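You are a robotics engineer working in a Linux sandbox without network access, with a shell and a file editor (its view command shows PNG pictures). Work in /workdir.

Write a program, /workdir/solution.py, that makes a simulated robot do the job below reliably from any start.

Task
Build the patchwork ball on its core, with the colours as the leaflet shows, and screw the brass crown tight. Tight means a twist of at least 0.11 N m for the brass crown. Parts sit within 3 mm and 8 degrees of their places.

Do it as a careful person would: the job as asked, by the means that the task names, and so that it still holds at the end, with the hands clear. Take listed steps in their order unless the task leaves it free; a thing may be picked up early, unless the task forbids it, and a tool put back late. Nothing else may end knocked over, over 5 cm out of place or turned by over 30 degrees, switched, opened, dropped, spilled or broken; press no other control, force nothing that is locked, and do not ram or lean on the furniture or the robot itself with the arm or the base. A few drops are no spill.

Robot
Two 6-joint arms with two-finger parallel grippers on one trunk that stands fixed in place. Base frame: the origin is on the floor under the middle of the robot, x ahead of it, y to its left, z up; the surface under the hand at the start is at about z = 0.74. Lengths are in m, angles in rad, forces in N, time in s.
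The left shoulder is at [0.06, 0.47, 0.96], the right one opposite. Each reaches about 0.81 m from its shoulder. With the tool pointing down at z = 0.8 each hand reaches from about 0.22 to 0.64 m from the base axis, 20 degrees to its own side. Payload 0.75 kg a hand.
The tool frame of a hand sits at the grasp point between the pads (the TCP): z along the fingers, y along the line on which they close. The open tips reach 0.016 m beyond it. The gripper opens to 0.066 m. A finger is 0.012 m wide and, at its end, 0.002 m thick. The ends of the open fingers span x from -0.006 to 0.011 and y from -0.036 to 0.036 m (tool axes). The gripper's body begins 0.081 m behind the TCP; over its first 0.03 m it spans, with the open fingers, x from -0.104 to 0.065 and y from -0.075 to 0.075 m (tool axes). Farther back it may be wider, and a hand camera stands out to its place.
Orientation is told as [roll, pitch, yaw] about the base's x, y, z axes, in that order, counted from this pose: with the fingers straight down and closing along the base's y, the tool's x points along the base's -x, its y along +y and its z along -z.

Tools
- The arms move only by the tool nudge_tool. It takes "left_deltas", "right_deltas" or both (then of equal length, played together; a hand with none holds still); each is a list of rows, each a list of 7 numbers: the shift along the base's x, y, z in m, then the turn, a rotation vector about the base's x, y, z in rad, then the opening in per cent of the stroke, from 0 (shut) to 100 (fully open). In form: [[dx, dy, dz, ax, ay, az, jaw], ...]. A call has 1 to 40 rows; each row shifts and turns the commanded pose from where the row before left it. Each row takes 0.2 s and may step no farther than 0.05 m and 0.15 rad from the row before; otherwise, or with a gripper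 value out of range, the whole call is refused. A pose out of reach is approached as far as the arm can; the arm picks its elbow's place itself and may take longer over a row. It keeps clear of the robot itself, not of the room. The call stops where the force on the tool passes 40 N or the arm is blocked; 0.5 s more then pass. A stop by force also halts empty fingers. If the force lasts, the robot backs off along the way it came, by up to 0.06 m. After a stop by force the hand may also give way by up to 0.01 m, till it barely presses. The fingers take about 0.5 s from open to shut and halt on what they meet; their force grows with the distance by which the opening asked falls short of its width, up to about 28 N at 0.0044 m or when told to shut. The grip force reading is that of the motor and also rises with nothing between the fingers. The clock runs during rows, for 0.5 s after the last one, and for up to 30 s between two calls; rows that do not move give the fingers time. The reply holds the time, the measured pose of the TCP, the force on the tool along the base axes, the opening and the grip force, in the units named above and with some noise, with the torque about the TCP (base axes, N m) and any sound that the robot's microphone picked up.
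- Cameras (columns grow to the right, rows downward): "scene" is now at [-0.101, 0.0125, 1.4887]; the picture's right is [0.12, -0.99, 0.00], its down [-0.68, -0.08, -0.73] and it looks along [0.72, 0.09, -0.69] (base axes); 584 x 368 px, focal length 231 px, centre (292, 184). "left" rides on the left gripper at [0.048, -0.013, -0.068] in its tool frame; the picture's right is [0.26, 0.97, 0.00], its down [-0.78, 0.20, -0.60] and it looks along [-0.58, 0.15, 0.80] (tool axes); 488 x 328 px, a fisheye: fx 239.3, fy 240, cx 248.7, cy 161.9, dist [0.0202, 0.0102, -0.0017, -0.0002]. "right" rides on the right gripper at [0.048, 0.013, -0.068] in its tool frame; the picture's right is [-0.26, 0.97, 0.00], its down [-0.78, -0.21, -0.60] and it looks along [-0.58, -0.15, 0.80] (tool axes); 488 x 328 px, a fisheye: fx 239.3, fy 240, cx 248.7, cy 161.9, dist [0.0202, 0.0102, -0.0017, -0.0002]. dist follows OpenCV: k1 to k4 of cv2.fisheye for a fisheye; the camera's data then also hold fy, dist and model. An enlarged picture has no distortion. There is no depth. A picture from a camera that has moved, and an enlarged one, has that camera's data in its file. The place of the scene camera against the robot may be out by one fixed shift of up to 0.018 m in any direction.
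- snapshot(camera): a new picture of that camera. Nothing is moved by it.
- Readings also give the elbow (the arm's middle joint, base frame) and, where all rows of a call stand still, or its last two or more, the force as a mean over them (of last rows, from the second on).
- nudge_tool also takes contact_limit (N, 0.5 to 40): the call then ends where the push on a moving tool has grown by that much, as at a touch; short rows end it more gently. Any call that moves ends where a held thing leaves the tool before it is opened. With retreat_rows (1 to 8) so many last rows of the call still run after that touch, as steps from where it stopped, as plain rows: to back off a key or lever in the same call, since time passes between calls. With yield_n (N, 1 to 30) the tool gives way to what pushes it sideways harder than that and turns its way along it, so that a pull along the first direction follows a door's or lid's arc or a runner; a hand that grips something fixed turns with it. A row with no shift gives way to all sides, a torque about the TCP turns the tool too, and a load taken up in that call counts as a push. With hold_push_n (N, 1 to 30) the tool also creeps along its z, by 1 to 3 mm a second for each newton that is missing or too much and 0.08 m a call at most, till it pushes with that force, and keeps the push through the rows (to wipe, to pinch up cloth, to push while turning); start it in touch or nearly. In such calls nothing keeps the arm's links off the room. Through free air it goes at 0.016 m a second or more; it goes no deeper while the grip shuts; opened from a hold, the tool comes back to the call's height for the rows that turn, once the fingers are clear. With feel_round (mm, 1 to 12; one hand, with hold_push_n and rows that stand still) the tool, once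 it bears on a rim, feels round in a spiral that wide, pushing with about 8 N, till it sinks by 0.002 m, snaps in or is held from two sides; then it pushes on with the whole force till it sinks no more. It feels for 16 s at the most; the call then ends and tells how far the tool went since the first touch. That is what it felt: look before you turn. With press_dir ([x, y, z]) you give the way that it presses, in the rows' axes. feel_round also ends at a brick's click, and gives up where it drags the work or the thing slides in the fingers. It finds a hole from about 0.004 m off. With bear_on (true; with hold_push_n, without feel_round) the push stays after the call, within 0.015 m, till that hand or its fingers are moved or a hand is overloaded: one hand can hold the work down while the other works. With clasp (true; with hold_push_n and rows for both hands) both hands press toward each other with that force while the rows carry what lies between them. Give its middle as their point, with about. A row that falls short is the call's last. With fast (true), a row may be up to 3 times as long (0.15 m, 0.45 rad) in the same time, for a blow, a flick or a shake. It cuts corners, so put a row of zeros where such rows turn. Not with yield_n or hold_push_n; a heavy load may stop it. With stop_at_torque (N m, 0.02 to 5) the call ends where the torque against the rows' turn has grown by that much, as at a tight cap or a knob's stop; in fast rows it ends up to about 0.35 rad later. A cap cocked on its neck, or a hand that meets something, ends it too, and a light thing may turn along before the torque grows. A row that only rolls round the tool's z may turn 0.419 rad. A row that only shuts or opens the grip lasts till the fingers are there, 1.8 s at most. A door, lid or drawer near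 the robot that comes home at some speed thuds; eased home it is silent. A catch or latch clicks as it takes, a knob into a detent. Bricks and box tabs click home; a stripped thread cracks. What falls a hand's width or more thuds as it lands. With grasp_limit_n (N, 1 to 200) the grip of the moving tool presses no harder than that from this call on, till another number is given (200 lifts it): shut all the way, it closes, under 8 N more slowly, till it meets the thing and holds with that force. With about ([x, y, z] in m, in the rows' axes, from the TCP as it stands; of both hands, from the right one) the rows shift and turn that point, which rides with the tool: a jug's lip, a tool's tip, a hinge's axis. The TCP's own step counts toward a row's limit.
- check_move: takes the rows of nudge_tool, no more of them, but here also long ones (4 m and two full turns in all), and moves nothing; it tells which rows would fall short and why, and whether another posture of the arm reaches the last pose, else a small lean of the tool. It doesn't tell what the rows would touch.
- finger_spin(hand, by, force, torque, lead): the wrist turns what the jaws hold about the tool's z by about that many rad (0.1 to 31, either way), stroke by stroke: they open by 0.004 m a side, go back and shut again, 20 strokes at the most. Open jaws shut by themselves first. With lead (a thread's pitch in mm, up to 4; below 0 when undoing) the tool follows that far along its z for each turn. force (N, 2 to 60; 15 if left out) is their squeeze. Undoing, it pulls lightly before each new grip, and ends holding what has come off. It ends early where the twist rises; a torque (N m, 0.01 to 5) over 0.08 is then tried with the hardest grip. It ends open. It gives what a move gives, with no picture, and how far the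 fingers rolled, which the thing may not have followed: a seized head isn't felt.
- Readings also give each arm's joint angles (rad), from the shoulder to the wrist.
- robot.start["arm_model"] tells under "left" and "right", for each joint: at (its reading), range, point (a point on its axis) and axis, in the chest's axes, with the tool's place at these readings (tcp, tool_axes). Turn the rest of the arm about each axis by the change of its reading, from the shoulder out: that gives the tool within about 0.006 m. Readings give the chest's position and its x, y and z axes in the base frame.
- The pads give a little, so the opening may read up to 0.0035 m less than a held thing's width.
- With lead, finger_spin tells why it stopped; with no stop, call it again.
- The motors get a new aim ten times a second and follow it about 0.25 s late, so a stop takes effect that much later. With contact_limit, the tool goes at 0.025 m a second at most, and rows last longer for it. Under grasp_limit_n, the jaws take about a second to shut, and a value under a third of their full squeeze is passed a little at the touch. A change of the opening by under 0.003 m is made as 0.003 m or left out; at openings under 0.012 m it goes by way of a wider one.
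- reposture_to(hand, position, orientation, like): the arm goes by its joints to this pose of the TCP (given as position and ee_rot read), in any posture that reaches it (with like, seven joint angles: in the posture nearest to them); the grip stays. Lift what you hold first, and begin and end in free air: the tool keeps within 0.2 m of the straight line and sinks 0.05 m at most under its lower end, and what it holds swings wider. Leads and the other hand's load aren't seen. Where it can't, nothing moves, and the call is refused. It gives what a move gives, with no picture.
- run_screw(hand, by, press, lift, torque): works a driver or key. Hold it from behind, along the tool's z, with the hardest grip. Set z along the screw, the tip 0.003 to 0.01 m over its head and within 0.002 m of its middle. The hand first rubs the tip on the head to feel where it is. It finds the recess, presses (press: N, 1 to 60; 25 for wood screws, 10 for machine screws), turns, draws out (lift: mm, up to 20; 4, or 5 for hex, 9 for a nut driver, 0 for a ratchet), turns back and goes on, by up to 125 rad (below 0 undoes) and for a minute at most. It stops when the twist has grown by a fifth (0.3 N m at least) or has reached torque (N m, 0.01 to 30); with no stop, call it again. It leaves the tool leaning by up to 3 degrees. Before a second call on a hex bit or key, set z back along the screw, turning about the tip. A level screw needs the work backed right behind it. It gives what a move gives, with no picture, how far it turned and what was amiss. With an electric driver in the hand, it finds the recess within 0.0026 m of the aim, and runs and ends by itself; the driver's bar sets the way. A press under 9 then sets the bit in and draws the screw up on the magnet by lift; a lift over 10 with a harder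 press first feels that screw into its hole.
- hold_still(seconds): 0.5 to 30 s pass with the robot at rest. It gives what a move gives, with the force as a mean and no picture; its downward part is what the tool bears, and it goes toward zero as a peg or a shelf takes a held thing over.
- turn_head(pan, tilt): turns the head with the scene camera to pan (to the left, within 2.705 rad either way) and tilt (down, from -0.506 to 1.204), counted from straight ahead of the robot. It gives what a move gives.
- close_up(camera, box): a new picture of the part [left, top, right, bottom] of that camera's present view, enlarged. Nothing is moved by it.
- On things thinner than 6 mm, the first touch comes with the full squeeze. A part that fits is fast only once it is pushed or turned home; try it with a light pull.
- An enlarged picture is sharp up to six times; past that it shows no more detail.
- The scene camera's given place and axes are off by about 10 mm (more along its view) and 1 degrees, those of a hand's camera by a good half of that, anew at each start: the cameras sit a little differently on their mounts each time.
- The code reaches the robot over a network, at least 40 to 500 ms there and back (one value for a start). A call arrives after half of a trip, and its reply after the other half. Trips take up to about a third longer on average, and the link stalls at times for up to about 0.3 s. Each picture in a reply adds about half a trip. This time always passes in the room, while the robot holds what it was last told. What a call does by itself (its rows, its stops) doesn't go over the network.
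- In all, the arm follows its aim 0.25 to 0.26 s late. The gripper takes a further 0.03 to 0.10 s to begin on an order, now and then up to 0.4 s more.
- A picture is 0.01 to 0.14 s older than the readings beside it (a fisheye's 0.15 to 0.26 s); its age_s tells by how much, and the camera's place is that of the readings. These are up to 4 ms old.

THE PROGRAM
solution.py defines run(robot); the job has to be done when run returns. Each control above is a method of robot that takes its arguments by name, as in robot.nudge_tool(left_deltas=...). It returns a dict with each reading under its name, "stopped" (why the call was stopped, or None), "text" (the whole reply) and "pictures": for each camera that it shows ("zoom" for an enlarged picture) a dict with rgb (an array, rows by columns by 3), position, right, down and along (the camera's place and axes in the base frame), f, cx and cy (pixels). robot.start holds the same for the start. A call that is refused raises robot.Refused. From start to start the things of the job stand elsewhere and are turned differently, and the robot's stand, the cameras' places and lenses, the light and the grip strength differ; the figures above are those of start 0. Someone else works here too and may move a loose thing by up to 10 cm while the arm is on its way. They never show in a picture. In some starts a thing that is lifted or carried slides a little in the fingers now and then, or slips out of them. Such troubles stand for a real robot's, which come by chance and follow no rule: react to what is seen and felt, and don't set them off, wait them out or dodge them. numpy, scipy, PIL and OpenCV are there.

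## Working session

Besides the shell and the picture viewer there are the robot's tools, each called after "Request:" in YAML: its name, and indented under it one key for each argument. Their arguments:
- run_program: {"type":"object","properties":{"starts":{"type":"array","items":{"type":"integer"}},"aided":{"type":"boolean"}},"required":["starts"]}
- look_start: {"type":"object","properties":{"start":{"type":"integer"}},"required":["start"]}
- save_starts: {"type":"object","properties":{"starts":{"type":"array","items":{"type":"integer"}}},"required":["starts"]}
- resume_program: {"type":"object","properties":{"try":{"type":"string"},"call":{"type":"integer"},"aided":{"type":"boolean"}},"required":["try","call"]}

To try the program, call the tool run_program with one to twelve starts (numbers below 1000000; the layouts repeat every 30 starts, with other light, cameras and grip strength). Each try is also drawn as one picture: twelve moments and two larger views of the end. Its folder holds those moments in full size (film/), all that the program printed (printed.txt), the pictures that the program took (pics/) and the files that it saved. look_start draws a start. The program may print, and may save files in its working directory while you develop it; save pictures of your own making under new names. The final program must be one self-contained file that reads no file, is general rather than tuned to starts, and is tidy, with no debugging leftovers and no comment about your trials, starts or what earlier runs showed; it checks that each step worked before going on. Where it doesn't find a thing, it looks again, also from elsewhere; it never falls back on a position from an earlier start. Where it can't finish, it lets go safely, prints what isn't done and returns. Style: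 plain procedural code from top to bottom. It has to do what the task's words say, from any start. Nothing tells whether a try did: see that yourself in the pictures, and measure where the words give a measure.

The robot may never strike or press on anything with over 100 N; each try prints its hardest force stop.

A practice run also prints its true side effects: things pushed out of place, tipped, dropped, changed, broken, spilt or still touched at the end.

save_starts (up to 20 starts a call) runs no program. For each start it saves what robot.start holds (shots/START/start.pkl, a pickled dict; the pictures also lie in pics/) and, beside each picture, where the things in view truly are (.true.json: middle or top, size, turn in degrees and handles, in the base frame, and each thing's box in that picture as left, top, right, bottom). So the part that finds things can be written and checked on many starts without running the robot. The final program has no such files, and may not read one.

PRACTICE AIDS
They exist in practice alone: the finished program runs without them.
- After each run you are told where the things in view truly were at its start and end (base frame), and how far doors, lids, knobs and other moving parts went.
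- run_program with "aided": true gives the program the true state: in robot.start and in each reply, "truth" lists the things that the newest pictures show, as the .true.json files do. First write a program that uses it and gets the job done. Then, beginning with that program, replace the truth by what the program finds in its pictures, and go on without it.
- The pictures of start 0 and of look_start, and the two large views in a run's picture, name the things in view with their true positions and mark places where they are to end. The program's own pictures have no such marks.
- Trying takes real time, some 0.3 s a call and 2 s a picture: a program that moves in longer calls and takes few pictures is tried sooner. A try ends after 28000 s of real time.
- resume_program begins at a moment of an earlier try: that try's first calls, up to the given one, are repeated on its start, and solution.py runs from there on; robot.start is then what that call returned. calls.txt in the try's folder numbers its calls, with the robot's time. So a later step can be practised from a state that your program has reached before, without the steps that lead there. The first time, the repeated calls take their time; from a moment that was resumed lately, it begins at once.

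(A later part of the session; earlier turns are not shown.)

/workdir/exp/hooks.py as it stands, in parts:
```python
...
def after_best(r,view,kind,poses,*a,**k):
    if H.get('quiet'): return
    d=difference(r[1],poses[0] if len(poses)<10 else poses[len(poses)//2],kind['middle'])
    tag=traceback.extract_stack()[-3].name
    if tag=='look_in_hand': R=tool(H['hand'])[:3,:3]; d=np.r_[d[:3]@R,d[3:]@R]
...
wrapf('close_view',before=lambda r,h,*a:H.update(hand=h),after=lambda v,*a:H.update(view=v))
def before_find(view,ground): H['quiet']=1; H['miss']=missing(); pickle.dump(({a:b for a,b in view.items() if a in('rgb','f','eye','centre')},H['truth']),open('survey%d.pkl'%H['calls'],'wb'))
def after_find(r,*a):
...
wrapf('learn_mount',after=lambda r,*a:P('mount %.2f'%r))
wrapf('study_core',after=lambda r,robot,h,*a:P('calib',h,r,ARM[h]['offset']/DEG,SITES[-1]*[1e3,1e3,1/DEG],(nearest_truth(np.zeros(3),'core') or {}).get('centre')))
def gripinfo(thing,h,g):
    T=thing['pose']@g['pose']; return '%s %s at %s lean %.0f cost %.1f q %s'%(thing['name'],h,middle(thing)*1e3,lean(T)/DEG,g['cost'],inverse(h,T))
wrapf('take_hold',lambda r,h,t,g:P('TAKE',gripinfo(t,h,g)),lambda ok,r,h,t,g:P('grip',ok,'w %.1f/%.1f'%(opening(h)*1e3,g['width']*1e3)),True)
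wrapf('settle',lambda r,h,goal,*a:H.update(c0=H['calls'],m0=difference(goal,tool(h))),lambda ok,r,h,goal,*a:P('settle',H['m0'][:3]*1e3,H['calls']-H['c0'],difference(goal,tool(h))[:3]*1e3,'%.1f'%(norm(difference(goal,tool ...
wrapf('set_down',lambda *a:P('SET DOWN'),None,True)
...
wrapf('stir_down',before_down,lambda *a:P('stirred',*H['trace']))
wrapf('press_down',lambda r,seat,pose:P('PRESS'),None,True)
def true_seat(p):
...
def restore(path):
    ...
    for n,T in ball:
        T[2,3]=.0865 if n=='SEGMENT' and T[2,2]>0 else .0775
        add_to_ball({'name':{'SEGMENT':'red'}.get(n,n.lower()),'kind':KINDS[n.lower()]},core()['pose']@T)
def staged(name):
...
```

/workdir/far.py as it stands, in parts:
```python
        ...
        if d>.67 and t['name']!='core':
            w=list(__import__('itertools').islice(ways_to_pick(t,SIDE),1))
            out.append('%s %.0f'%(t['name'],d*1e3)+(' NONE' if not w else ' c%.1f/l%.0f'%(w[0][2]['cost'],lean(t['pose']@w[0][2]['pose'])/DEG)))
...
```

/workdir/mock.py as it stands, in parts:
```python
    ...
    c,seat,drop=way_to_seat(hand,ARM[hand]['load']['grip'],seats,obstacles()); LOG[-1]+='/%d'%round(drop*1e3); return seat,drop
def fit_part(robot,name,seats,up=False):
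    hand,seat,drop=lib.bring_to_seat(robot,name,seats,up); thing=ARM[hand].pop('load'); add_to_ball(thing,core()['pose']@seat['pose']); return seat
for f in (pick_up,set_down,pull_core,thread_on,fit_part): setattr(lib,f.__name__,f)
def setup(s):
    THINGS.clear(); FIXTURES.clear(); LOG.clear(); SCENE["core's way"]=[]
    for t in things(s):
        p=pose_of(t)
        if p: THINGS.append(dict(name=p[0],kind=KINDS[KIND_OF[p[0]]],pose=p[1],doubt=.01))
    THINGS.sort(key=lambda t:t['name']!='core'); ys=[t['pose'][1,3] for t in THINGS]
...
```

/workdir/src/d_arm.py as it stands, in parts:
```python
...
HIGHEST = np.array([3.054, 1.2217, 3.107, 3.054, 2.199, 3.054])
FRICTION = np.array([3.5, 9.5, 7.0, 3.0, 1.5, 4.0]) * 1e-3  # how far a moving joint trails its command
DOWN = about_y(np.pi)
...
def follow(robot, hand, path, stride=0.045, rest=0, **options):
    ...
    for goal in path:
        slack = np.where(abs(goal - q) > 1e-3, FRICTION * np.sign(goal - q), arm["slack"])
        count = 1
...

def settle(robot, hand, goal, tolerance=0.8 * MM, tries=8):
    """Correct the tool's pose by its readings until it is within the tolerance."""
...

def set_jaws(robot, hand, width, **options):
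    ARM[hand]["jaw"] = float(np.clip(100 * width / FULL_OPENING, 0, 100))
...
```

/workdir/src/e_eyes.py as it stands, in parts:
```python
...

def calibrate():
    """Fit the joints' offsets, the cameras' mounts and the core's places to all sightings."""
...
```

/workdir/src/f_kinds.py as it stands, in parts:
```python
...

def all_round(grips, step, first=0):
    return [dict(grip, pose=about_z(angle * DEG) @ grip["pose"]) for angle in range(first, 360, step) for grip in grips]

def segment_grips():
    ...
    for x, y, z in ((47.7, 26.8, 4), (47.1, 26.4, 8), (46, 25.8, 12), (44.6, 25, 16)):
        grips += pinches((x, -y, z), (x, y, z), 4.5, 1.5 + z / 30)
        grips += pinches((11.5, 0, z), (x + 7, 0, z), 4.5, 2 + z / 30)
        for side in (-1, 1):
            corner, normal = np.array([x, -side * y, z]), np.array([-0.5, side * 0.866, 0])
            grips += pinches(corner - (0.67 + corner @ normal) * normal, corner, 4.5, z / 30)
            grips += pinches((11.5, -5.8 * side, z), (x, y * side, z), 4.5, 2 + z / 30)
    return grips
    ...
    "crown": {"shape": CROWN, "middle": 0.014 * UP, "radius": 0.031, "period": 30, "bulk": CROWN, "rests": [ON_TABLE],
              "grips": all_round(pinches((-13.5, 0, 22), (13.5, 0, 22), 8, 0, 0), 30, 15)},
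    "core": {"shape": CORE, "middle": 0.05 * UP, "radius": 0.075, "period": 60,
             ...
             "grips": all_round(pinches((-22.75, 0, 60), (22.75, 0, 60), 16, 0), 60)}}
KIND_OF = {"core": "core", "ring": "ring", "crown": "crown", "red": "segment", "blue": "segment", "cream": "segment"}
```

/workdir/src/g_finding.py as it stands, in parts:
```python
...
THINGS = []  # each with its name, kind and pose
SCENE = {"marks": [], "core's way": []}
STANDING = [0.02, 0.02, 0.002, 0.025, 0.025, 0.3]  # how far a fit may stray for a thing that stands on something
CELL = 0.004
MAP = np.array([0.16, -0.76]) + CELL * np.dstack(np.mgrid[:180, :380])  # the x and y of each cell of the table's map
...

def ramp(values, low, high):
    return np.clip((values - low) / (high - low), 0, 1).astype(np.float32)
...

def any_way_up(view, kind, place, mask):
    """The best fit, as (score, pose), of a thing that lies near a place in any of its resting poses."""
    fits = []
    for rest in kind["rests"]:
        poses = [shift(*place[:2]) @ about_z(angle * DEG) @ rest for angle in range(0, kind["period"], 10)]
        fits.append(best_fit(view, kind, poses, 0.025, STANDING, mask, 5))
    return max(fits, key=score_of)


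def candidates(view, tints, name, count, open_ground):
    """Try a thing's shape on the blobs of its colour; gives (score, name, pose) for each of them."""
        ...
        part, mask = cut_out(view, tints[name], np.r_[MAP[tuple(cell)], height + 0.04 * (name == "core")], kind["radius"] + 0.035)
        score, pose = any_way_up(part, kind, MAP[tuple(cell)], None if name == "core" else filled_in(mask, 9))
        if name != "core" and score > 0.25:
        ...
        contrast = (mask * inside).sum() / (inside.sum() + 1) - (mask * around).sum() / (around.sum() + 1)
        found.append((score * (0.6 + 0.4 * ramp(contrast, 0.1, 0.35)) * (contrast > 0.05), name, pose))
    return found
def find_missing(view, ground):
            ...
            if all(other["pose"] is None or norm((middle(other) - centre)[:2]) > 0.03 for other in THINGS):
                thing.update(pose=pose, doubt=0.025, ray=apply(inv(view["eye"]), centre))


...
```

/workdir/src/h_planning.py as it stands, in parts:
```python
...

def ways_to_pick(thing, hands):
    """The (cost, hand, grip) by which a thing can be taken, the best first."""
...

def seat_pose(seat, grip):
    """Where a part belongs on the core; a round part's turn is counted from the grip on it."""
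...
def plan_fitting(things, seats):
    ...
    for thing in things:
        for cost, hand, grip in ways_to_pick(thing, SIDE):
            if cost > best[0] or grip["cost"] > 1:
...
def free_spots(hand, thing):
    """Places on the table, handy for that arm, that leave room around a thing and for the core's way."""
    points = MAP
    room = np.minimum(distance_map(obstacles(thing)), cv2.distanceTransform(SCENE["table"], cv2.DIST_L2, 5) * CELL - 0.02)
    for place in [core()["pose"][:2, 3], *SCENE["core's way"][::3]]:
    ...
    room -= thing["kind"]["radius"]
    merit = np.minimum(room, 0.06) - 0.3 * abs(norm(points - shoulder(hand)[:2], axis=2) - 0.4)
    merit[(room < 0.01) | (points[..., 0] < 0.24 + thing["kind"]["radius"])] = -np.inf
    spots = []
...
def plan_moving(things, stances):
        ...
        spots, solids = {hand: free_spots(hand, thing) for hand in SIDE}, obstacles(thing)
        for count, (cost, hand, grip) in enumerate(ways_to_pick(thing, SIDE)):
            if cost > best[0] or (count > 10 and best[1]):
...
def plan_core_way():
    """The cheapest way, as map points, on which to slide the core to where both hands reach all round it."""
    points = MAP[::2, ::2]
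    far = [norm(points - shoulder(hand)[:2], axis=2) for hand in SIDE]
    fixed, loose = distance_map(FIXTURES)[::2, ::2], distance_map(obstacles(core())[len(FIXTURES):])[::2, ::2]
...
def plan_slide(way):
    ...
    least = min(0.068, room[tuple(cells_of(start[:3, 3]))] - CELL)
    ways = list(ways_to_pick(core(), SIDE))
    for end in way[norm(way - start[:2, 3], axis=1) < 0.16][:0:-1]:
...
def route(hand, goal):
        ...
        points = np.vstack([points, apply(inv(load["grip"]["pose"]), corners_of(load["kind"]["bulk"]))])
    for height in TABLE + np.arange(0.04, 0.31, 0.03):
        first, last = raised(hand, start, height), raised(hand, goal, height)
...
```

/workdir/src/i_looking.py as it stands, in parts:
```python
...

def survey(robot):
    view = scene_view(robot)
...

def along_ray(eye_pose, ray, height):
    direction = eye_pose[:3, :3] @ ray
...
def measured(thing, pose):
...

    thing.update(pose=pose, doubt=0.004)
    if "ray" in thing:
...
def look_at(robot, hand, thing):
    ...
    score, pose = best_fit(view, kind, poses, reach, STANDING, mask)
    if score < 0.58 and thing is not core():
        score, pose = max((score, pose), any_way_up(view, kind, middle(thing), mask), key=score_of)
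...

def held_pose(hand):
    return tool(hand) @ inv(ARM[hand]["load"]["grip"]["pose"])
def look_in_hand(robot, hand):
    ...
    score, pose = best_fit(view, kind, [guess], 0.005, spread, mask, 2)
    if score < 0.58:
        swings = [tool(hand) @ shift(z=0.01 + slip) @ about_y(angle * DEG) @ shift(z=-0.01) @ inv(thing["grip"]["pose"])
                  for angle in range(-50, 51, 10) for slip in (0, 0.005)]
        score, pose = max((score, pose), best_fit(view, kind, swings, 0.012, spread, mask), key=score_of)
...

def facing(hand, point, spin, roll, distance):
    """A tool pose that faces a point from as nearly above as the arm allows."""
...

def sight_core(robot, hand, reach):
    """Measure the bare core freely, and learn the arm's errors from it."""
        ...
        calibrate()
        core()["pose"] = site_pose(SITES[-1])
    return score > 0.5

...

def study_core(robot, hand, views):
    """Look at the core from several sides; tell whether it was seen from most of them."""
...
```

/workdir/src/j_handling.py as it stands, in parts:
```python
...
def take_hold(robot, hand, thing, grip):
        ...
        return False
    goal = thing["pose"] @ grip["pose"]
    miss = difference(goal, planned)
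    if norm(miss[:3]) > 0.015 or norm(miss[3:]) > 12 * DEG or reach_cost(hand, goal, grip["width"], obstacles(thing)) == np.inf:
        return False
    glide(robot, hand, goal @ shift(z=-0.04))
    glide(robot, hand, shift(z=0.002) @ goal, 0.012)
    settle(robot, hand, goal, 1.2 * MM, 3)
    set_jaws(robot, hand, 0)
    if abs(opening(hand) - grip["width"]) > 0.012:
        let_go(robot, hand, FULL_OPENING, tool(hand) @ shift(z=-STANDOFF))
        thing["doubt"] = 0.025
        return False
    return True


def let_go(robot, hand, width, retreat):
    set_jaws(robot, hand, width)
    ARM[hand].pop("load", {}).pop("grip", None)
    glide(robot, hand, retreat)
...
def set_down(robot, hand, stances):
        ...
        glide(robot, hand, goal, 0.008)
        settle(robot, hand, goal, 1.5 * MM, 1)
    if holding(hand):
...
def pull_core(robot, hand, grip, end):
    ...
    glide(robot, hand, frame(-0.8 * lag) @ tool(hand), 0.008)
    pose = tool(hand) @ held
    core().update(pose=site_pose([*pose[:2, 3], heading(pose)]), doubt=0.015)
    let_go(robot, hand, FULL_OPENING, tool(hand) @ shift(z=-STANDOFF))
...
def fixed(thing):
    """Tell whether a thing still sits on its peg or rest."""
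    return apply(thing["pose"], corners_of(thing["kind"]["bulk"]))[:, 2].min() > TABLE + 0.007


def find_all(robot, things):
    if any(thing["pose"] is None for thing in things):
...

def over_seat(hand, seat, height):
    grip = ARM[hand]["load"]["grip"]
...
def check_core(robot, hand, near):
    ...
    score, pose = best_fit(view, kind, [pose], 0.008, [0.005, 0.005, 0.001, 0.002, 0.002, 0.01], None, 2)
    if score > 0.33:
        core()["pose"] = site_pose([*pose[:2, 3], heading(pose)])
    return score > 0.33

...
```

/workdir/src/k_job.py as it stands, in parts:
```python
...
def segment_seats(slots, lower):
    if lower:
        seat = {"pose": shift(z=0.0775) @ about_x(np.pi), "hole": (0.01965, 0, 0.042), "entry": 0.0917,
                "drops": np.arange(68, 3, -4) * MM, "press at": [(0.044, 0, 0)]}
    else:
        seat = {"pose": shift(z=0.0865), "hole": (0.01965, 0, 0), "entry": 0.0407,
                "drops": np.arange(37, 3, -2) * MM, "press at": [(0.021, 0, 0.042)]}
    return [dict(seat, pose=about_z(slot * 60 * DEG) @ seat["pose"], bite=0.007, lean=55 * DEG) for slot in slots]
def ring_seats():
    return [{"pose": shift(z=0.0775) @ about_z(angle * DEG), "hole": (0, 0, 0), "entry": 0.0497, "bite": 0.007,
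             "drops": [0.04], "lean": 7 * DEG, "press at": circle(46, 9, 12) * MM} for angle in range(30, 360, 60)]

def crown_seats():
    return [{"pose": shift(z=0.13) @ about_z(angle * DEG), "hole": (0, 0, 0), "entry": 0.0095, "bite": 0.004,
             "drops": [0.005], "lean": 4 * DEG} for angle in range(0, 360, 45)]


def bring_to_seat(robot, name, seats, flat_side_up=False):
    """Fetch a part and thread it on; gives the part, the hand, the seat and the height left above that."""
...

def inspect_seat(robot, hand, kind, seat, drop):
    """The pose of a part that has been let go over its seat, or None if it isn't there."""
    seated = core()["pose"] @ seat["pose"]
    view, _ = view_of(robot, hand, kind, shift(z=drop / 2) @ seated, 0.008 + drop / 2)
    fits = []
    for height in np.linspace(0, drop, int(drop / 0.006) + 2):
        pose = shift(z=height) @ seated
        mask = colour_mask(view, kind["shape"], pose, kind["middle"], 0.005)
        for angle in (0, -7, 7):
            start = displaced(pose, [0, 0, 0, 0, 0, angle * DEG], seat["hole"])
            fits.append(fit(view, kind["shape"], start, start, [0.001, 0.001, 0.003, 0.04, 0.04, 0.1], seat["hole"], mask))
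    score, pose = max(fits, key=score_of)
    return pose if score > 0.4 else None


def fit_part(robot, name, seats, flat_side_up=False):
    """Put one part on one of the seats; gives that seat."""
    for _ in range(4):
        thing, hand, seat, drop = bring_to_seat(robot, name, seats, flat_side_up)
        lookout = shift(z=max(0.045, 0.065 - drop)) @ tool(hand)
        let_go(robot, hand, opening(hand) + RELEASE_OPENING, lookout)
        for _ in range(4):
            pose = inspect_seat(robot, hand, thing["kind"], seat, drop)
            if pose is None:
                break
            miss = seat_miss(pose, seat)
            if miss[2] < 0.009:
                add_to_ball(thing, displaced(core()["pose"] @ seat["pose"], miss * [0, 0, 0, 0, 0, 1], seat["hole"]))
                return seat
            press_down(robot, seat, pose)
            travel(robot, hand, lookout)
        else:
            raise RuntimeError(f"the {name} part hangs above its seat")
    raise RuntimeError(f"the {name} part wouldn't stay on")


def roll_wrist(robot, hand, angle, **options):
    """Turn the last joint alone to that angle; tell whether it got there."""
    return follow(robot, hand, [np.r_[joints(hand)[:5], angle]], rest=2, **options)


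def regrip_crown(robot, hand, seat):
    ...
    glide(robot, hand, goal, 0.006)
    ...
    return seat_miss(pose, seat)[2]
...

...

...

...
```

```bash
cd /workdir && cp -r src src_v1 && python3 - <<'E'
def edit(p,*pairs):
    s=open(p).read()
    for a,b in pairs:
        if isinstance(a,tuple):
            i=s.index(a[0]); j=s.index(a[1],i) if a[1] else len(s); s=s[:i]+b+s[j:]
        else:
            assert s.count(a)==1,(p,a,s.count(a)); s=s.replace(a,b)
    open(p,'w').write(s)
import inspect; open('ed.py','w').write('''def edit(p,*pairs):
    p='/workdir/'+p; s=open(p).read()
    for a,b in pairs:
        if isinstance(a,tuple):
            i=s.index(a[0]); j=s.index(a[1],i) if a[1] else len(s); s=s[:i]+b+s[j:]
        else:
            assert s.count(a)==1,(p,a,s.count(a)); s=s.replace(a,b)
    open(p,'w').write(s)
''')
edit('src/d_arm.py',
('[3.5, 9.5, 7.0, 3.0, 1.5, 4.0]','[3.5, 9.5, 6.0, 1.5, 0.5, 3.5]'),
('abs(goal - q) > 1e-3','abs(goal - q) > 1.5e-3'),
(('def settle','def set_jaws'),'''def settle(robot, hand, goal, tolerance=2 * MM):
    """Correct the tool's pose by its readings until it is within the tolerance."""
    for _ in range(6):
        miss, q, aim = difference(goal, tool(hand)), joints(hand), inverse(hand, goal)
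        if aim is None or (norm(miss[:2]) < tolerance and abs(miss[2]) < 0.75 * tolerance):
            return
        follow(robot, hand, [q + 0.7 * (aim - q)], stride=0.003, rest=1)


'''))
edit('src/f_kinds.py',
('''        grips += pinches((x, -y, z), (x, y, z), 4.5, 1.5 + z / 30)
        grips += pinches((11.5, 0, z), (x + 7, 0, z), 4.5, 2 + z / 30)
''','''        grips += pinches((11.5, 0, z), (x + 6.6, 0, z), 4.5, 1.2 + z / 30)
        grips += pinches((x, -y, z), (x, y, z), 4.5, 1.8 + z / 30)
'''),
('grips += pinches((11.5, -5.8 * side, z), (x, y * side, z), 4.5, 2 + z / 30)','grips += pinches((11.5, -5.8 * side, z), (x + 4.7, 14.3 * side, z), 4.5, 1.5 + z / 30)'),
('8, 0, 0), 30, 15)','8, 0, 0), 15)'),
('def all_round(grips, step, first=0):','def all_round(grips, step):'),('range(first, 360, step)','range(0, 360, step)'),
('''KIND_OF = {''','''HIGH_CORE_GRIPS = all_round(pinches((-22.75, 0, 112), (22.75, 0, 112), 12, 0), 60)
KIND_OF = {'''))
edit('src/g_finding.py',
('SCENE = {"marks": [], "core\'s way": []}','SCENE = {"marks": [], "refuted": [], "core\'s way": []}'),
('CELL = 0.004','LEANING = [0.02, 0.02, 0.008, 0.3, 0.3, 0.3]\nCELL = 0.004'),
('''def ramp(''','''def underside(thing):
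    """How high over the table a thing's lowest point is."""
    return apply(thing["pose"], corners_of(thing["kind"]["bulk"]))[:, 2].min() - TABLE


def ramp('''),
(('def any_way_up','def candidates'),'''def any_way_up(view, kind, place, mask):
    """For each way in which a thing can rest, its best fit near a place, as (score, pose)."""
    fits = []
    for rest in kind["rests"]:
        poses = [shift(*place[:2]) @ about_z(angle * DEG) @ rest for angle in range(0, kind["period"], 10)]
        fits.append(best_fit(view, kind, poses, 0.025, STANDING, mask, 5))
    return fits


'''),
('''score, pose = any_way_up(part, kind, MAP[tuple(cell)], None if name == "core" else filled_in(mask, 9))''','''score, pose = max(any_way_up(part, kind, MAP[tuple(cell)], None if name == "core" else filled_in(mask, 9)),
                          key=score_of)'''),
('''        found.append((score * (0.6''','''        score *= 0.85 ** sum(norm(place - apply(pose, kind["middle"])) < 0.025 for place in SCENE["refuted"])
        found.append((score * (0.6'''),
('''                thing.update(pose=pose, doubt=0.025, ray=apply(inv(view["eye"]), centre))
''','''                thing.update(pose=pose, doubt=0.025)
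                if view["eye"] is SCENE["eye"]:
                    thing["ray"] = apply(inv(view["eye"]), centre)
'''))
edit('src/h_planning.py',
(('def ways_to_pick','def seat_pose'),'''def level_pose(thing):
    """A thing's pose, raised by as much as it seems to be sunk in the table."""
    return shift(z=max(0, -underside(thing))) @ thing["pose"]


def ways_to_pick(thing, grips=None):
    """The (cost, hand, grip) by which a thing can be taken, the best first; grips that have missed cost more."""
    pose, solids, ways = level_pose(thing), obstacles(thing), []
    for grip in grips or thing["kind"]["grips"]:
        T = pose @ grip["pose"]
        if lean(T) < 62 * DEG:
            cost = grip["cost"] + lean(T) + 0.3 * thing.get("missed", []).count(grip["width"])
            ways += [(cost + strain(hand, T), hand, grip) for hand in SIDE]
    for cost, hand, grip in sorted(ways, key=score_of):
        cost += reach_cost(hand, pose @ grip["pose"], grip["width"], solids)
        if cost < np.inf:
            yield cost, hand, grip


'''),
('in ways_to_pick(thing, SIDE):','in ways_to_pick(thing):'),('enumerate(ways_to_pick(thing, SIDE))','enumerate(ways_to_pick(thing))'),('ways_to_pick(core(), SIDE)','ways_to_pick(core())'),
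('''    points = MAP
    room = np.minimum(distance_map(obstacles(thing)), cv2.distanceTransform(SCENE["table"], cv2.DIST_L2, 5) * CELL - 0.02)''','''    points = MAP
    room = np.minimum(distance_map(obstacles(thing)), cv2.distanceTransform(SCENE["table"], cv2.DIST_L2, 5) * CELL - 0.05)'''),
('''axis=2) - 0.4)
''','''axis=2) - 0.4) - 0.03 * abs(points[..., 1])
'''),
('''    points = MAP[::2, ::2]
''','''    if not core()["kind"]["grips"]:
        return core()["pose"][None, :2, 3]
    points = MAP[::2, ::2]
'''),
('''    for height in TABLE + np.arange(0.04, 0.31, 0.03):''','''    for height in TABLE + np.arange(0.22 if core().get("doubt", 1) > 0.02 else 0.04, 0.32, 0.03):'''))
edit('src/i_looking.py',
(('def survey','def along_ray'),'''def find_all(robot, things, count):
    """Look for lost things with the scene camera, then with the hands' cameras, until enough of them are known."""
    def enough():
        return sum(thing["pose"] is not None for thing in things) >= count

    places = [(hand, np.array([x, y * SIDE[hand], TABLE])) for hand in SIDE
              for x, y in ((0.3, 0.12), (0.6, 0.12), (0.6, 0.42), (0.35, 0.5))]
    for hand, place in [("head", None), *places, ("head", None)]:
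        if enough():
            return
        if hand == "head":
            view = scene_view(robot)
            SCENE.setdefault("table", table_top(view, colours(view)))
        elif go_facing(robot, hand, place, 0, 0, 0.24):
            view = close_view(robot, hand, place, 0.2)
        else:
            continue
        find_missing(view, cv2.erode(SCENE["table"], np.ones((9, 9))))
    if not enough():
        raise RuntimeError(f"the {things[0]['name']} part can't be found")


def refind_core(robot):
    """Look for the core, with all that is on it, around the place where it stood."""
    kind, last, core()["doubt"] = core()["kind"], core()["pose"], 0.025
    view = scene_view(robot)
    part, _ = cut_out(view, view["tones"], apply(last, kind["middle"]), 0.22, 384)
    score, pose = best_fit(part, kind, [last @ about_z(angle * DEG) for angle in (0, -15, 15)], 0.12, STANDING, None, 8)
    if score > 0.3:
        core()["pose"] = upright(pose)
    elif kind is KINDS["core"]:
        lose(core())
        find_all(robot, [core()], 1)


'''),
('''    thing.update(pose=pose, doubt=0.004)''','''    thing.update(pose=upright(pose) if thing is core() else pose, doubt=0.004)'''),
(('    if score < 0.58 and thing is not core():','def held_pose'),'''    if score < 0.55 and thing is not core():
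        fits = [(score, pose), *any_way_up(view, kind, middle(thing), mask)]
        leaning = [fit(view, kind["shape"], start, start, LEANING, kind["middle"], mask) for _, start in fits]
        score, pose = max(fits + [(score - 0.04, pose) for score, pose in leaning], key=score_of)
    if score > 0.42:
        period = kind["period"] * DEG
        measured(thing, pose @ about_z(-period * round(heading(inv(guess) @ pose) / period)))
    elif thing is core():
        refind_core(robot)
    else:
        SCENE["refuted"].append(middle(thing))
        lose(thing)
    return score > 0.42


def visit(robot, thing):
    """Measure a thing with the nearer hand's camera; tell whether it was there."""
    hand = "left" if middle(thing)[1] > 0 else "right"
    return go_facing(robot, hand, middle(thing), 0, 0, 0.06 + thing["kind"]["radius"]) and look_at(robot, hand, thing)


'''),
('''        swings = [tool(hand) @ shift(z=0.01 + slip) @ about_y(angle * DEG) @ shift(z=-0.01) @ inv(thing["grip"]["pose"])
                  for angle in range(-50, 51, 10) for slip in (0, 0.005)]''','''        swings = [tool(hand) @ shift(z=0.01 + slip) @ about_y(swing * DEG) @ about_x(roll * DEG) @ shift(z=-0.01)
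                  @ inv(thing["grip"]["pose"])
                  for swing in range(-50, 51, 10) for slip, roll in ((0, 0), (0.005, 0), (0, 18), (0, -18))]'''),
('''    if score < 0.58:
        swings''','''    if score < 0.53:
        swings'''),
(('def facing','def sight_core'),'''def go_facing(robot, hand, point, spin, roll, distance):
    """Face a point from as nearly above as the arm allows; tell whether there was a way."""
    bearing = np.arctan2(*(point - shoulder(hand))[1::-1])
    for extra in np.arange(0, 0.3, 0.03):
        for tilt in np.arange(15, 66, 5) * DEG:
            T = (frame(point) @ about_z(bearing) @ about_x(roll * DEG) @ about_y(-tilt) @ about_z(spin * DEG) @ DOWN
                 @ shift(z=-distance - extra))
            if strain(hand, T) < 0.3 and clearance(T, hand_points(FULL_OPENING), obstacles()) > 0.015:
                travel(robot, hand, T)
                return True
    return False


'''),
('''        core()["pose"] = site_pose(SITES[-1])
''','''        core().update(pose=site_pose(SITES[-1]), doubt=0.004)
'''),
(('def study_core',None),'''def study_core(robot, hands, views):
    """Let the hands look at the core from several sides; tell whether it was seen and stayed where it was."""
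    new_site()
    for hand in hands:
        for spin, roll in views:
            first = not any(sighting[0] == hand for sighting in SIGHTINGS)
            place = apply(core()["pose"], CORE_PIVOT)
            if go_facing(robot, hand, place, spin, roll, 0.13 if first else 0.1):
                if not sight_core(robot, hand, 0.06 if first else 0.03):
                    refind_core(robot)
                    if norm(apply(core()["pose"], CORE_PIVOT) - place) > 0.04:
                        return False
    core()["pose"] = site_pose(SITES[-1])
    return any(sighting[3] == len(SITES) - 1 for sighting in SIGHTINGS)
'''))
edit('src/e_eyes.py',('''def calibrate():''','''def upright(pose):
    return site_pose([*pose[:2, 3], heading(pose)])


def calibrate():'''))
edit('src/j_handling.py',
(('    goal = thing["pose"] @ grip["pose"]\n    miss','def let_go'),'''    goal = thing["pose"] @ grip["pose"]
    miss = difference(goal, planned)
    blocked = reach_cost(hand, level_pose(thing) @ grip["pose"], grip["width"], obstacles(thing)) == np.inf
    if norm(miss[:3]) > (0.002 if blocked else 0.015) or norm(miss[3:]) > (3 if blocked else 12) * DEG:
        return False
    glide(robot, hand, goal @ shift(z=-0.04))
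    glide(robot, hand, shift(z=0.0005) @ goal, 0.012)
    settle(robot, hand, goal)
    for width in (grip["width"] - 0.007, 0):
        set_jaws(robot, hand, width)
        if abs(opening(hand) - grip["width"]) > 0.0038:
            let_go(robot, hand, grip["width"] + SPARE_OPENING, tool(hand) @ shift(z=-STANDOFF))
            thing.update(doubt=0.02, missed=thing.get("missed", []) + [grip["width"]])
            return False
    return True


'''),
('settle(robot, hand, goal, 1.5 * MM, 1)','settle(robot, hand, goal, 3 * MM)'),
('''    pose = tool(hand) @ held
    core().update(pose=site_pose([*pose[:2, 3], heading(pose)]), doubt=0.015)''','''    core().update(pose=upright(tool(hand) @ held), doubt=0.015)'''),
('''        find_all(robot, [core()])
''',''),
('''    return apply(thing["pose"], corners_of(thing["kind"]["bulk"]))[:, 2].min() > TABLE + 0.007''','''    return underside(thing) > 0.007'''),
(('def find_all','def over_seat'),''),
('''    if score > 0.33:
        core()["pose"] = site_pose([*pose[:2, 3], heading(pose)])
    return score > 0.33''','''    if score > 0.38:
        core()["pose"] = upright(pose)
    else:
        refind_core(robot)
    return score > 0.38'''))
open('src/j_handling.py','a').write('''

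def inspect_seat(robot, hand, kind, seat, drop):
    """The pose of a part that has been let go over its seat, or None if it isn't there."""
    seated = core()["pose"] @ seat["pose"]
    view, _ = view_of(robot, hand, kind, shift(z=drop / 2) @ seated, 0.008 + drop / 2)
    fits = []
    for height in np.linspace(0, drop, int(drop / 0.006) + 2):
        pose = shift(z=height) @ seated
        mask = colour_mask(view, kind["shape"], pose, kind["middle"], 0.005)
        for angle in (0, -7, 7):
            start = displaced(pose, [0, 0, 0, 0, 0, angle * DEG], seat["hole"])
            fits.append(fit(view, kind["shape"], start, start, [0.001, 0.001, 0.003, 0.04, 0.04, 0.1], seat["hole"], mask))
    score, pose = max(fits, key=score_of)
    return pose if score > 0.4 else None


def straighten(robot, seat, askew):
    """Push a segment that sits askew into line with one open finger; gives the hand that did, or None."""
    kind, seated = KINDS["segment"], core()["pose"] @ seat["pose"]
    side = np.sign(askew * seated[2, 2])
    normal, spot = np.array([-0.5, 0.866 * side, 0]), np.array([40.2, 22.4 * side, 9])
    pushes = pinches(spot, spot - normal * FULL_OPENING / MM, 4.5, 0)
    outward = seated[:3, :3] @ normal
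    aside = frame(0.009 * outward)
    _, hand, push = next(ways_to_pick({"kind": kind, "pose": aside @ seated}, pushes), (None, None, None))
    if hand is None:
        return None
    ARM[hand]["jaw"] = 100
    travel(robot, hand, aside @ seated @ push["pose"] @ shift(z=-STANDOFF))
    pose = inspect_seat(robot, hand, kind, seat, 0)
    if pose is not None:
        goal = displaced(pose, seat_miss(pose, seat) * [0, 0, 0, 0, 0, -1], seat["hole"]) @ push["pose"]
        glide(robot, hand, aside @ goal @ shift(z=-0.03))
        settle(robot, hand, aside @ goal @ shift(z=-0.03))
        glide(robot, hand, aside @ goal, 0.008)
        for _ in range(7):
            left = difference(tool(hand), goal)[:3] @ outward
            if left > 0.7 * MM:
                glide(robot, hand, frame(-0.6 * left * outward) @ tool(hand), 0.003)
        glide(robot, hand, aside @ goal, 0.005)
        glide(robot, hand, aside @ goal @ shift(z=-STANDOFF))
    return hand
''')
edit('src/k_job.py',
('''shift(z=0.0775) @ about_x(np.pi), "hole": (0.01965, 0, 0.042), "entry": 0.0917''','''shift(z=0.078) @ about_x(np.pi), "hole": (0.01965, 0, 0.042), "entry": 0.0912'''),
('''shift(z=0.0865), "hole": (0.01965, 0, 0), "entry": 0.0407''','''shift(z=0.0875), "hole": (0.01965, 0, 0), "entry": 0.0397'''),
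('np.arange(37, 3, -2)','np.arange(36, 3, -2)'),
('''shift(z=0.0775) @ about_z(angle * DEG), "hole": (0, 0, 0), "entry": 0.0497''','''shift(z=0.0785) @ about_z(angle * DEG), "hole": (0, 0, 0), "entry": 0.0487'''),('"drops": [0.04]','"drops": [0.039]'),
('"entry": 0.0095, "bite": 0.004','"entry": 0.011, "bite": 0.005'),('"drops": [0.005]','"drops": [0.006]'),
(('def bring_to_seat','def roll_wrist'),'''def make_way(robot, things, flat_side_up):
    """Bring one of the things to a handy spot, or else look at them closely, or else move what stands by them."""
    things = sorted(things, key=lambda thing: min(norm(middle(thing) - shoulder(hand)) for hand in SIDE))
    if move_aside(robot, things, flat_side_up):
        return
    unsure = [thing for thing in things if thing["doubt"] > 0.01]
    near = [other for other in THINGS[1:] if other["pose"] is not None and not fixed(other)
            and any(0 < norm(middle(other) - middle(thing)) < 0.15 for thing in things)]
    if unsure:
        visit(robot, unsure[0])
    elif not move_aside(robot, near):
        SCENE["refuted"].append(middle(things[0]))
        lose(things[0])


def bring_to_seat(robot, name, seats, flat_side_up=False):
    """Fetch a part and thread it on; gives the part, the hand, the seat and the height left above that."""
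    for _ in range(20):
        if core()["doubt"] > 0.01:
            if visit(robot, core()):
                bring_core_near(robot)
            continue
        things = [thing for thing in THINGS if thing["name"] == name]
        find_all(robot, things, max(1, len(things) - 1) if flat_side_up else 1)
        things = [thing for thing in things if thing["pose"] is not None]
        if flat_side_up:
            things = sorted(things, key=lambda thing: thing["pose"][2, 2])[:len(seats)]
        plan = plan_fitting(things, seats)
        if plan is None:
            make_way(robot, things, flat_side_up)
        elif pick_up(robot, *plan):
            thing, hand, _ = plan
            threaded = thread_on(robot, hand, seats)
            if threaded:
                return thing, hand, *threaded
            if holding(hand):
                set_down(robot, hand, stances_for(name, flat_side_up))
    raise RuntimeError(f"the {name} part couldn't be brought to its place")


def add_to_ball(thing, pose):
    THINGS[:] = [other for other in THINGS if other is not thing]
    kind, place = core()["kind"], inv(core()["pose"]) @ pose
    core()["kind"] = dict(kind, shape=kind["shape"] + moved(thing["kind"]["shape"], place),
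                          bulk=kind["bulk"] + moved(thing["kind"]["bulk"], place),
                          grips=HIGH_CORE_GRIPS if place[2, 3] < 0.08 else [])


def make_it_sit(robot, hand, thing, seat, drop):
    """Look at a part that has been let go, and press it down or straighten it; tell whether it is on its seat."""
    lookout, spins, pushes = tool(hand), [0, 120, -120], 0
    for _ in range(10):
        pose = inspect_seat(robot, hand, thing["kind"], seat, drop)
        if pose is None:
            if not spins:
                return False
            go_facing(robot, hand, apply(core()["pose"] @ seat["pose"], thing["kind"]["middle"]), spins.pop(0), 0, 0.1)
            lookout = tool(hand)
            continue
        miss = seat_miss(pose, seat)
        if miss[2] > 0.009:
            press_down(robot, seat, pose)
            travel(robot, hand, lookout)
        elif abs(miss[5]) > 3.2 * DEG and pushes < 3 and (pusher := straighten(robot, seat, miss[5])):
            hand, lookout, drop, pushes = pusher, tool(pusher), 0, pushes + 1
        else:
            add_to_ball(thing, displaced(core()["pose"] @ seat["pose"], miss * [0, 0, 0, 0, 0, 1], seat["hole"]))
            return True
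    raise RuntimeError(f"the {thing['name']} part hangs above its seat")


def fit_part(robot, name, seats, flat_side_up=False):
    """Put one part on one of the seats; gives that seat."""
    for _ in range(4):
        thing, hand, seat, drop = bring_to_seat(robot, name, seats, flat_side_up)
        widths = opening(hand) + np.array([2.5, 1.75, 1]) * RELEASE_OPENING
        width = next((width for width in widths if clearance(tool(hand), hand_points(width), obstacles()) > 0), widths[-1])
        let_go(robot, hand, width, shift(z=max(0.045, 0.065 - drop)) @ tool(hand))
        if make_it_sit(robot, hand, thing, seat, drop):
            return seat
    raise RuntimeError(f"the {name} part wouldn't stay on")


'''),
('settle(robot, hand, goal, 1.2 * MM, 3)','settle(robot, hand, goal, 1.6 * MM)'),
(('def screw_crown','def note_fixtures'),'''def run_crown_down(robot, hand, seat):
    """Turn the crown stroke by stroke and tighten it; tell whether it stayed on the screw."""
    for _ in range(16):
        free = roll_wrist(robot, hand, STROKE, stop_at_torque=0.1)
        height = regrip_crown(robot, hand, seat)
        if height is None:
            return False
        if free or height > 0.003:
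            set_jaws(robot, hand, 0)
        elif tighten(robot, hand):
            return True
    raise RuntimeError("the crown wouldn't come tight")


def screw_crown(robot):
    for _ in range(3):
        crown, hand, seat, _ = bring_to_seat(robot, "crown", crown_seats())
        tight = run_crown_down(robot, hand, seat)
        let_go(robot, hand, FULL_OPENING, shift(z=0.05) @ tool(hand))
        if tight:
            add_to_ball(crown, core()["pose"] @ seat["pose"])
            return
    raise RuntimeError("the crown wouldn't stay on the screw")


'''),
(('    find_all(robot, [core()])\n','def build_layer'),'''    find_all(robot, [core()], 1)
    hands = sorted(SIDE, key=lambda hand: norm(middle(core()) - shoulder(hand)))
    if not any(study_core(robot, hands, [(0, 0), (70, 15), (130, -15), (-60, -15), (-120, 15)]) for _ in range(3)):
        raise RuntimeError("the core can't be made out")
    measured(core(), core()["pose"])
    find_all(robot, [thing for thing in THINGS if thing["name"] == "ring"], 1)
    holders = sorted((thing for thing in THINGS[1:] if thing["pose"] is not None and fixed(thing)),
                     key=lambda thing: middle(thing)[1])
    for thing in holders[:1] + holders[1:][-1:]:
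        visit(robot, thing)
    note_fixtures()
    for _ in range(3):
        bring_core_near(robot)
        if study_core(robot, ("right", "left"), [(0, 0), (110, -10), (-110, 10)]):
            return


'''))
edit('exp/hooks.py',
("wrapf('study_core',after=lambda r,robot,h,*a:P('calib',h,r,ARM[h]['offset']/DEG,","wrapf('study_core',after=lambda r,robot,*a:P('calib',r,ARM['left']['offset']/DEG,ARM['right']['offset']/DEG,"),
("T[2,3]=.0865 if n=='SEGMENT' and T[2,2]>0 else .0775\n        ",""),
("wrapf('press_down'","wrapf('straighten',lambda r,seat,a:P('STRAIGHTEN %.1f'%(a/DEG)),lambda h,*a:P('straightened',h),True)\nwrapf('refind_core',lambda r:P('REFIND CORE'),lambda *a:P('refound',core()['pose'][:2,3]*1e3,(nearest_truth(np.zeros(3),'core') or {}).get('centre')),True)\nwrapf('make_way',lambda *a:P('MAKE WAY'),None,True)\nwrapf('press_down'"),
("    if H.get('quiet'): return\n","    if H.get('quiet'): return\n    if traceback.extract_stack()[-3].name=='any_way_up': return\n"),
("def before_find","wrapf('any_way_up',after=lambda r,*a:H.get('quiet') or P('any way',['%.2f'%f[0] for f in r]))\ndef before_find"),
("'w %.1f/%.1f'%(opening(h)*1e3,g['width']*1e3)","'w %.1f/%.1f'%(H.get('w',0)*1e3,g['width']*1e3)"),
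("wrapf('settle'","wrapf('set_jaws',lambda r,h,w:H.update(w0=opening(h)),lambda _,r,h,w:w<H['w0'] and H.update(w=opening(h)))\nwrapf('settle'"))
edit('mock.py',
(("def fit_part","for f in"),'''def fit_part(robot,name,seats,up=False):
    thing,hand,seat,drop=lib.bring_to_seat(robot,name,seats,up); ARM[hand].pop('load'); add_to_ball(thing,core()['pose']@seat['pose']); return seat
def find_all(robot,things,count):
    if any(t['pose'] is None for t in things): raise RuntimeError('lost '+things[0]['name'])
def visit(robot,thing): thing['doubt']=.004; return True
'''),('thread_on,fit_part)','thread_on,fit_part,find_all,visit)'),('doubt=.01)','doubt=.004 if p[0]=="core" else .02)'))
edit('far.py',('ways_to_pick(t,SIDE)','ways_to_pick(t)'))
E
python3 build.py exp/hooks.py && python3 -c "import lib" && export OMP_NUM_THREADS=1 && (timeout 560 python3 mock.py "[5,27,1,3,8,10,17,19,21,23]" > m0.txt 2>&1 & timeout 560 python3 mock.py "[28,24,25,29,16,14,18,22,12]" > m1.txt 2>&1; wait); cat m0.txt m1.txt | cut -c1-420
```

```text
5 14s pullR24>29,0 | redL24/4 (redL19) redL24/56 bluL24/8 (bluL30) (bluL27) bluL24/60 creL14/12 creL9/20 rinR0/39 bluR29/26 (bluR24*) bluR14/4 creR4/30 creR4/30 redR0/34 redR0/34 FAIL lost crown
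27 18s (redR34) (creL50*) (creL4) pullL34>56,2 pullL25>40,2 pullL24>29,0 | redL14/4 redL14/4 bluL14/12 bluL9/20 creL14/12 creL0/48 rinR0/39 bluR14/4 bluR34/28 creL0/24 creL0/24 redR0/34 redR0/34 croL0/6
1 18s (croL0) pullL29>68,17 pullL34>59,6 pullL24>44,1 pullL24>29,0 | redL14/4 redL0/48 bluL14/12 bluL14/12 creL14/12 creL14/12 rinR0/39 bluR14/4 bluR30/4 creR14/6 creR24/34 redR0/34 redR0/34 croL0/6
3 13s (creR0) pullR24>41,-7 pullR24>29,0 | redL14/4 redL0/48 bluL14/12 bluL0/48 creL14/12 creL14/12 (rinR45) rinR0/39 bluL0/24 (redL29) (croL45) FAIL lost blue
8 15s (redR0) (creR0) (redL0) pullL24>40,5 pullL24>29,0 | redL14/4 redL14/4 bluL14/12 bluL0/48 creL14/12 creL14/12 (rinR19) rinR0/39 bluR14/4 (croL40) FAIL lost blue
10 10s (bluR0) pullR24>29,0 | redL14/4 redL14/4 bluL14/12 bluL24/12 creL14/12 creL0/48 rinR0/39 bluR14/4 (creR14) FAIL lost blue
17 15s (redL0) pullR24>32,0 pullR24>29,0 | redL14/4 redL14/4 bluL14/12 bluL14/12 creL14/12 creL0/48 (rinR19) rinR0/39 bluR14/4 (bluL40*) bluL14/4 creR14/6 (creR35) creR0/24 redL0/34 redR0/34 croL0/6
19 21s (redL4) pullL24>42,4 pullL24>29,0 | redL14/4 redL14/4 bluL14/12 bluL0/48 creL14/12 creL0/48 (rinR30) rinR0/39 bluR14/4 (bluL45*) bluL14/4 creR14/6 creR0/24 redL0/34 redR0/34 (croL19) croL0/6
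21 19s (redL0) (bluR0) pullL29>45,7 pullL24>31,1 pullL24>29,0 | redL14/4 redL14/4 bluL14/12 bluL9/20 creL14/12 creL0/48 (rinR24) rinR0/39 bluR14/4 bluR14/4 creR14/6 creR0/24 redL0/34 redR0/34 (croL30) croL0/6
23 14s (bluL0) pullL24>36,3 pullL24>29,0 | redL14/4 redL9/20 bluL14/12 bluL14/12 creL14/12 creL0/48 rinR4/39 bluR14/4 bluL14/4 creL45/36 (creR45*) creR0/30 redR0/34 redR0/34 (croL34) croL0/6
28 14s (creR0) (redR0) (croL0) pullR24>41,-11 pullR24>30,0 | redL19/4 redL0/48 bluL24/12 (bluL30) bluL29/56 creL14/12 creL14/12 rinR0/39 bluR14/4 (bluR40*) bluR0/24 creR14/6 creR0/30 redR0/34 redR0/34 croL0/6
24 17s (bluR0) pullR25>39,-4 pullR24>29,0 | redL14/4 redL19/4 bluL14/12 bluL0/48 creL14/12 creL14/12 rinR0/39 bluR14/4 (creR14) (bluR45) bluR0/24 creR0/30 (creR40*) creR0/30 redR0/34 redR0/34 (croL24) croL0/6
25 15s pullR24>38,-5 pullR24>29,0 | redL24/4 (redL24) (redL1*) (redL27) (redL27) (redL27) (redL27) (redL27) (redL27) (redL27) (redL27) (redL27) (redL27) (redL27) (redL27) (redL27) (redL27) (redL27) (redL27) (redL27) (redL27) FAIL the red part couldn't be brought to its place
29 17s pullR24>29,0 | redL14/4 redL9/20 bluL24/8 bluL0/48 creL14/12 creL14/12 (rinR24) rinR0/39 bluR14/4 bluR39/28 creR14/6 creR4/28 redR0/34 redR0/34 (croL34) croL0/6
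16 19s (redL0) (bluR0) pullL24>38,1 pullL24>29,0 | redL14/4 redL14/4 bluL14/12 bluL0/48 creL14/12 creL14/12 (rinR19) rinR0/39 bluR14/4 bluR0/24 creR14/6 creR14/6 redL0/34 redR0/34 (croL34) croL0/6
14 17s (bluR0) pullR29>43,-5 pullL24>29,0 | redL14/4 redL0/48 bluL14/12 bluL0/48 creL14/12 creL14/12 rinR0/39 bluR14/4 bluR0/30 creR14/6 (creR40*) creR14/6 redR0/34 redR0/34 (croL30) croL0/6
18 17s pullR24>30,-2 pullR24>28,0 | redL14/4 redL19/4 bluL14/12 bluL0/48 creL14/12 creL14/12 rinR4/39 bluR14/4 bluR0/30 creR0/24 (creR40) creR14/6 redR0/34 redR0/34 (croL45) croL0/6
22 19s (creL0) pullL24>46,14 pullL24>33,7 pullL24>29,0 | redL14/4 redL0/48 bluL14/12 bluL14/12 creL14/12 creL0/48 (rinR19) rinR0/39 bluR14/4 (bluR29*) bluR14/4 creL0/24 creR0/24 redR0/34 redL4/34 (croL40) croL0/6
12 17s (bluR0) pullR29>44,-4 pullR24>29,0 | redL14/4 redL14/4 bluL14/12 bluL0/48 creL14/12 creL0/48 rinR0/39 bluR14/4 bluR14/4 creR14/6 creR39/36 redR0/34 redR0/34 (croR10) croR0/6
```

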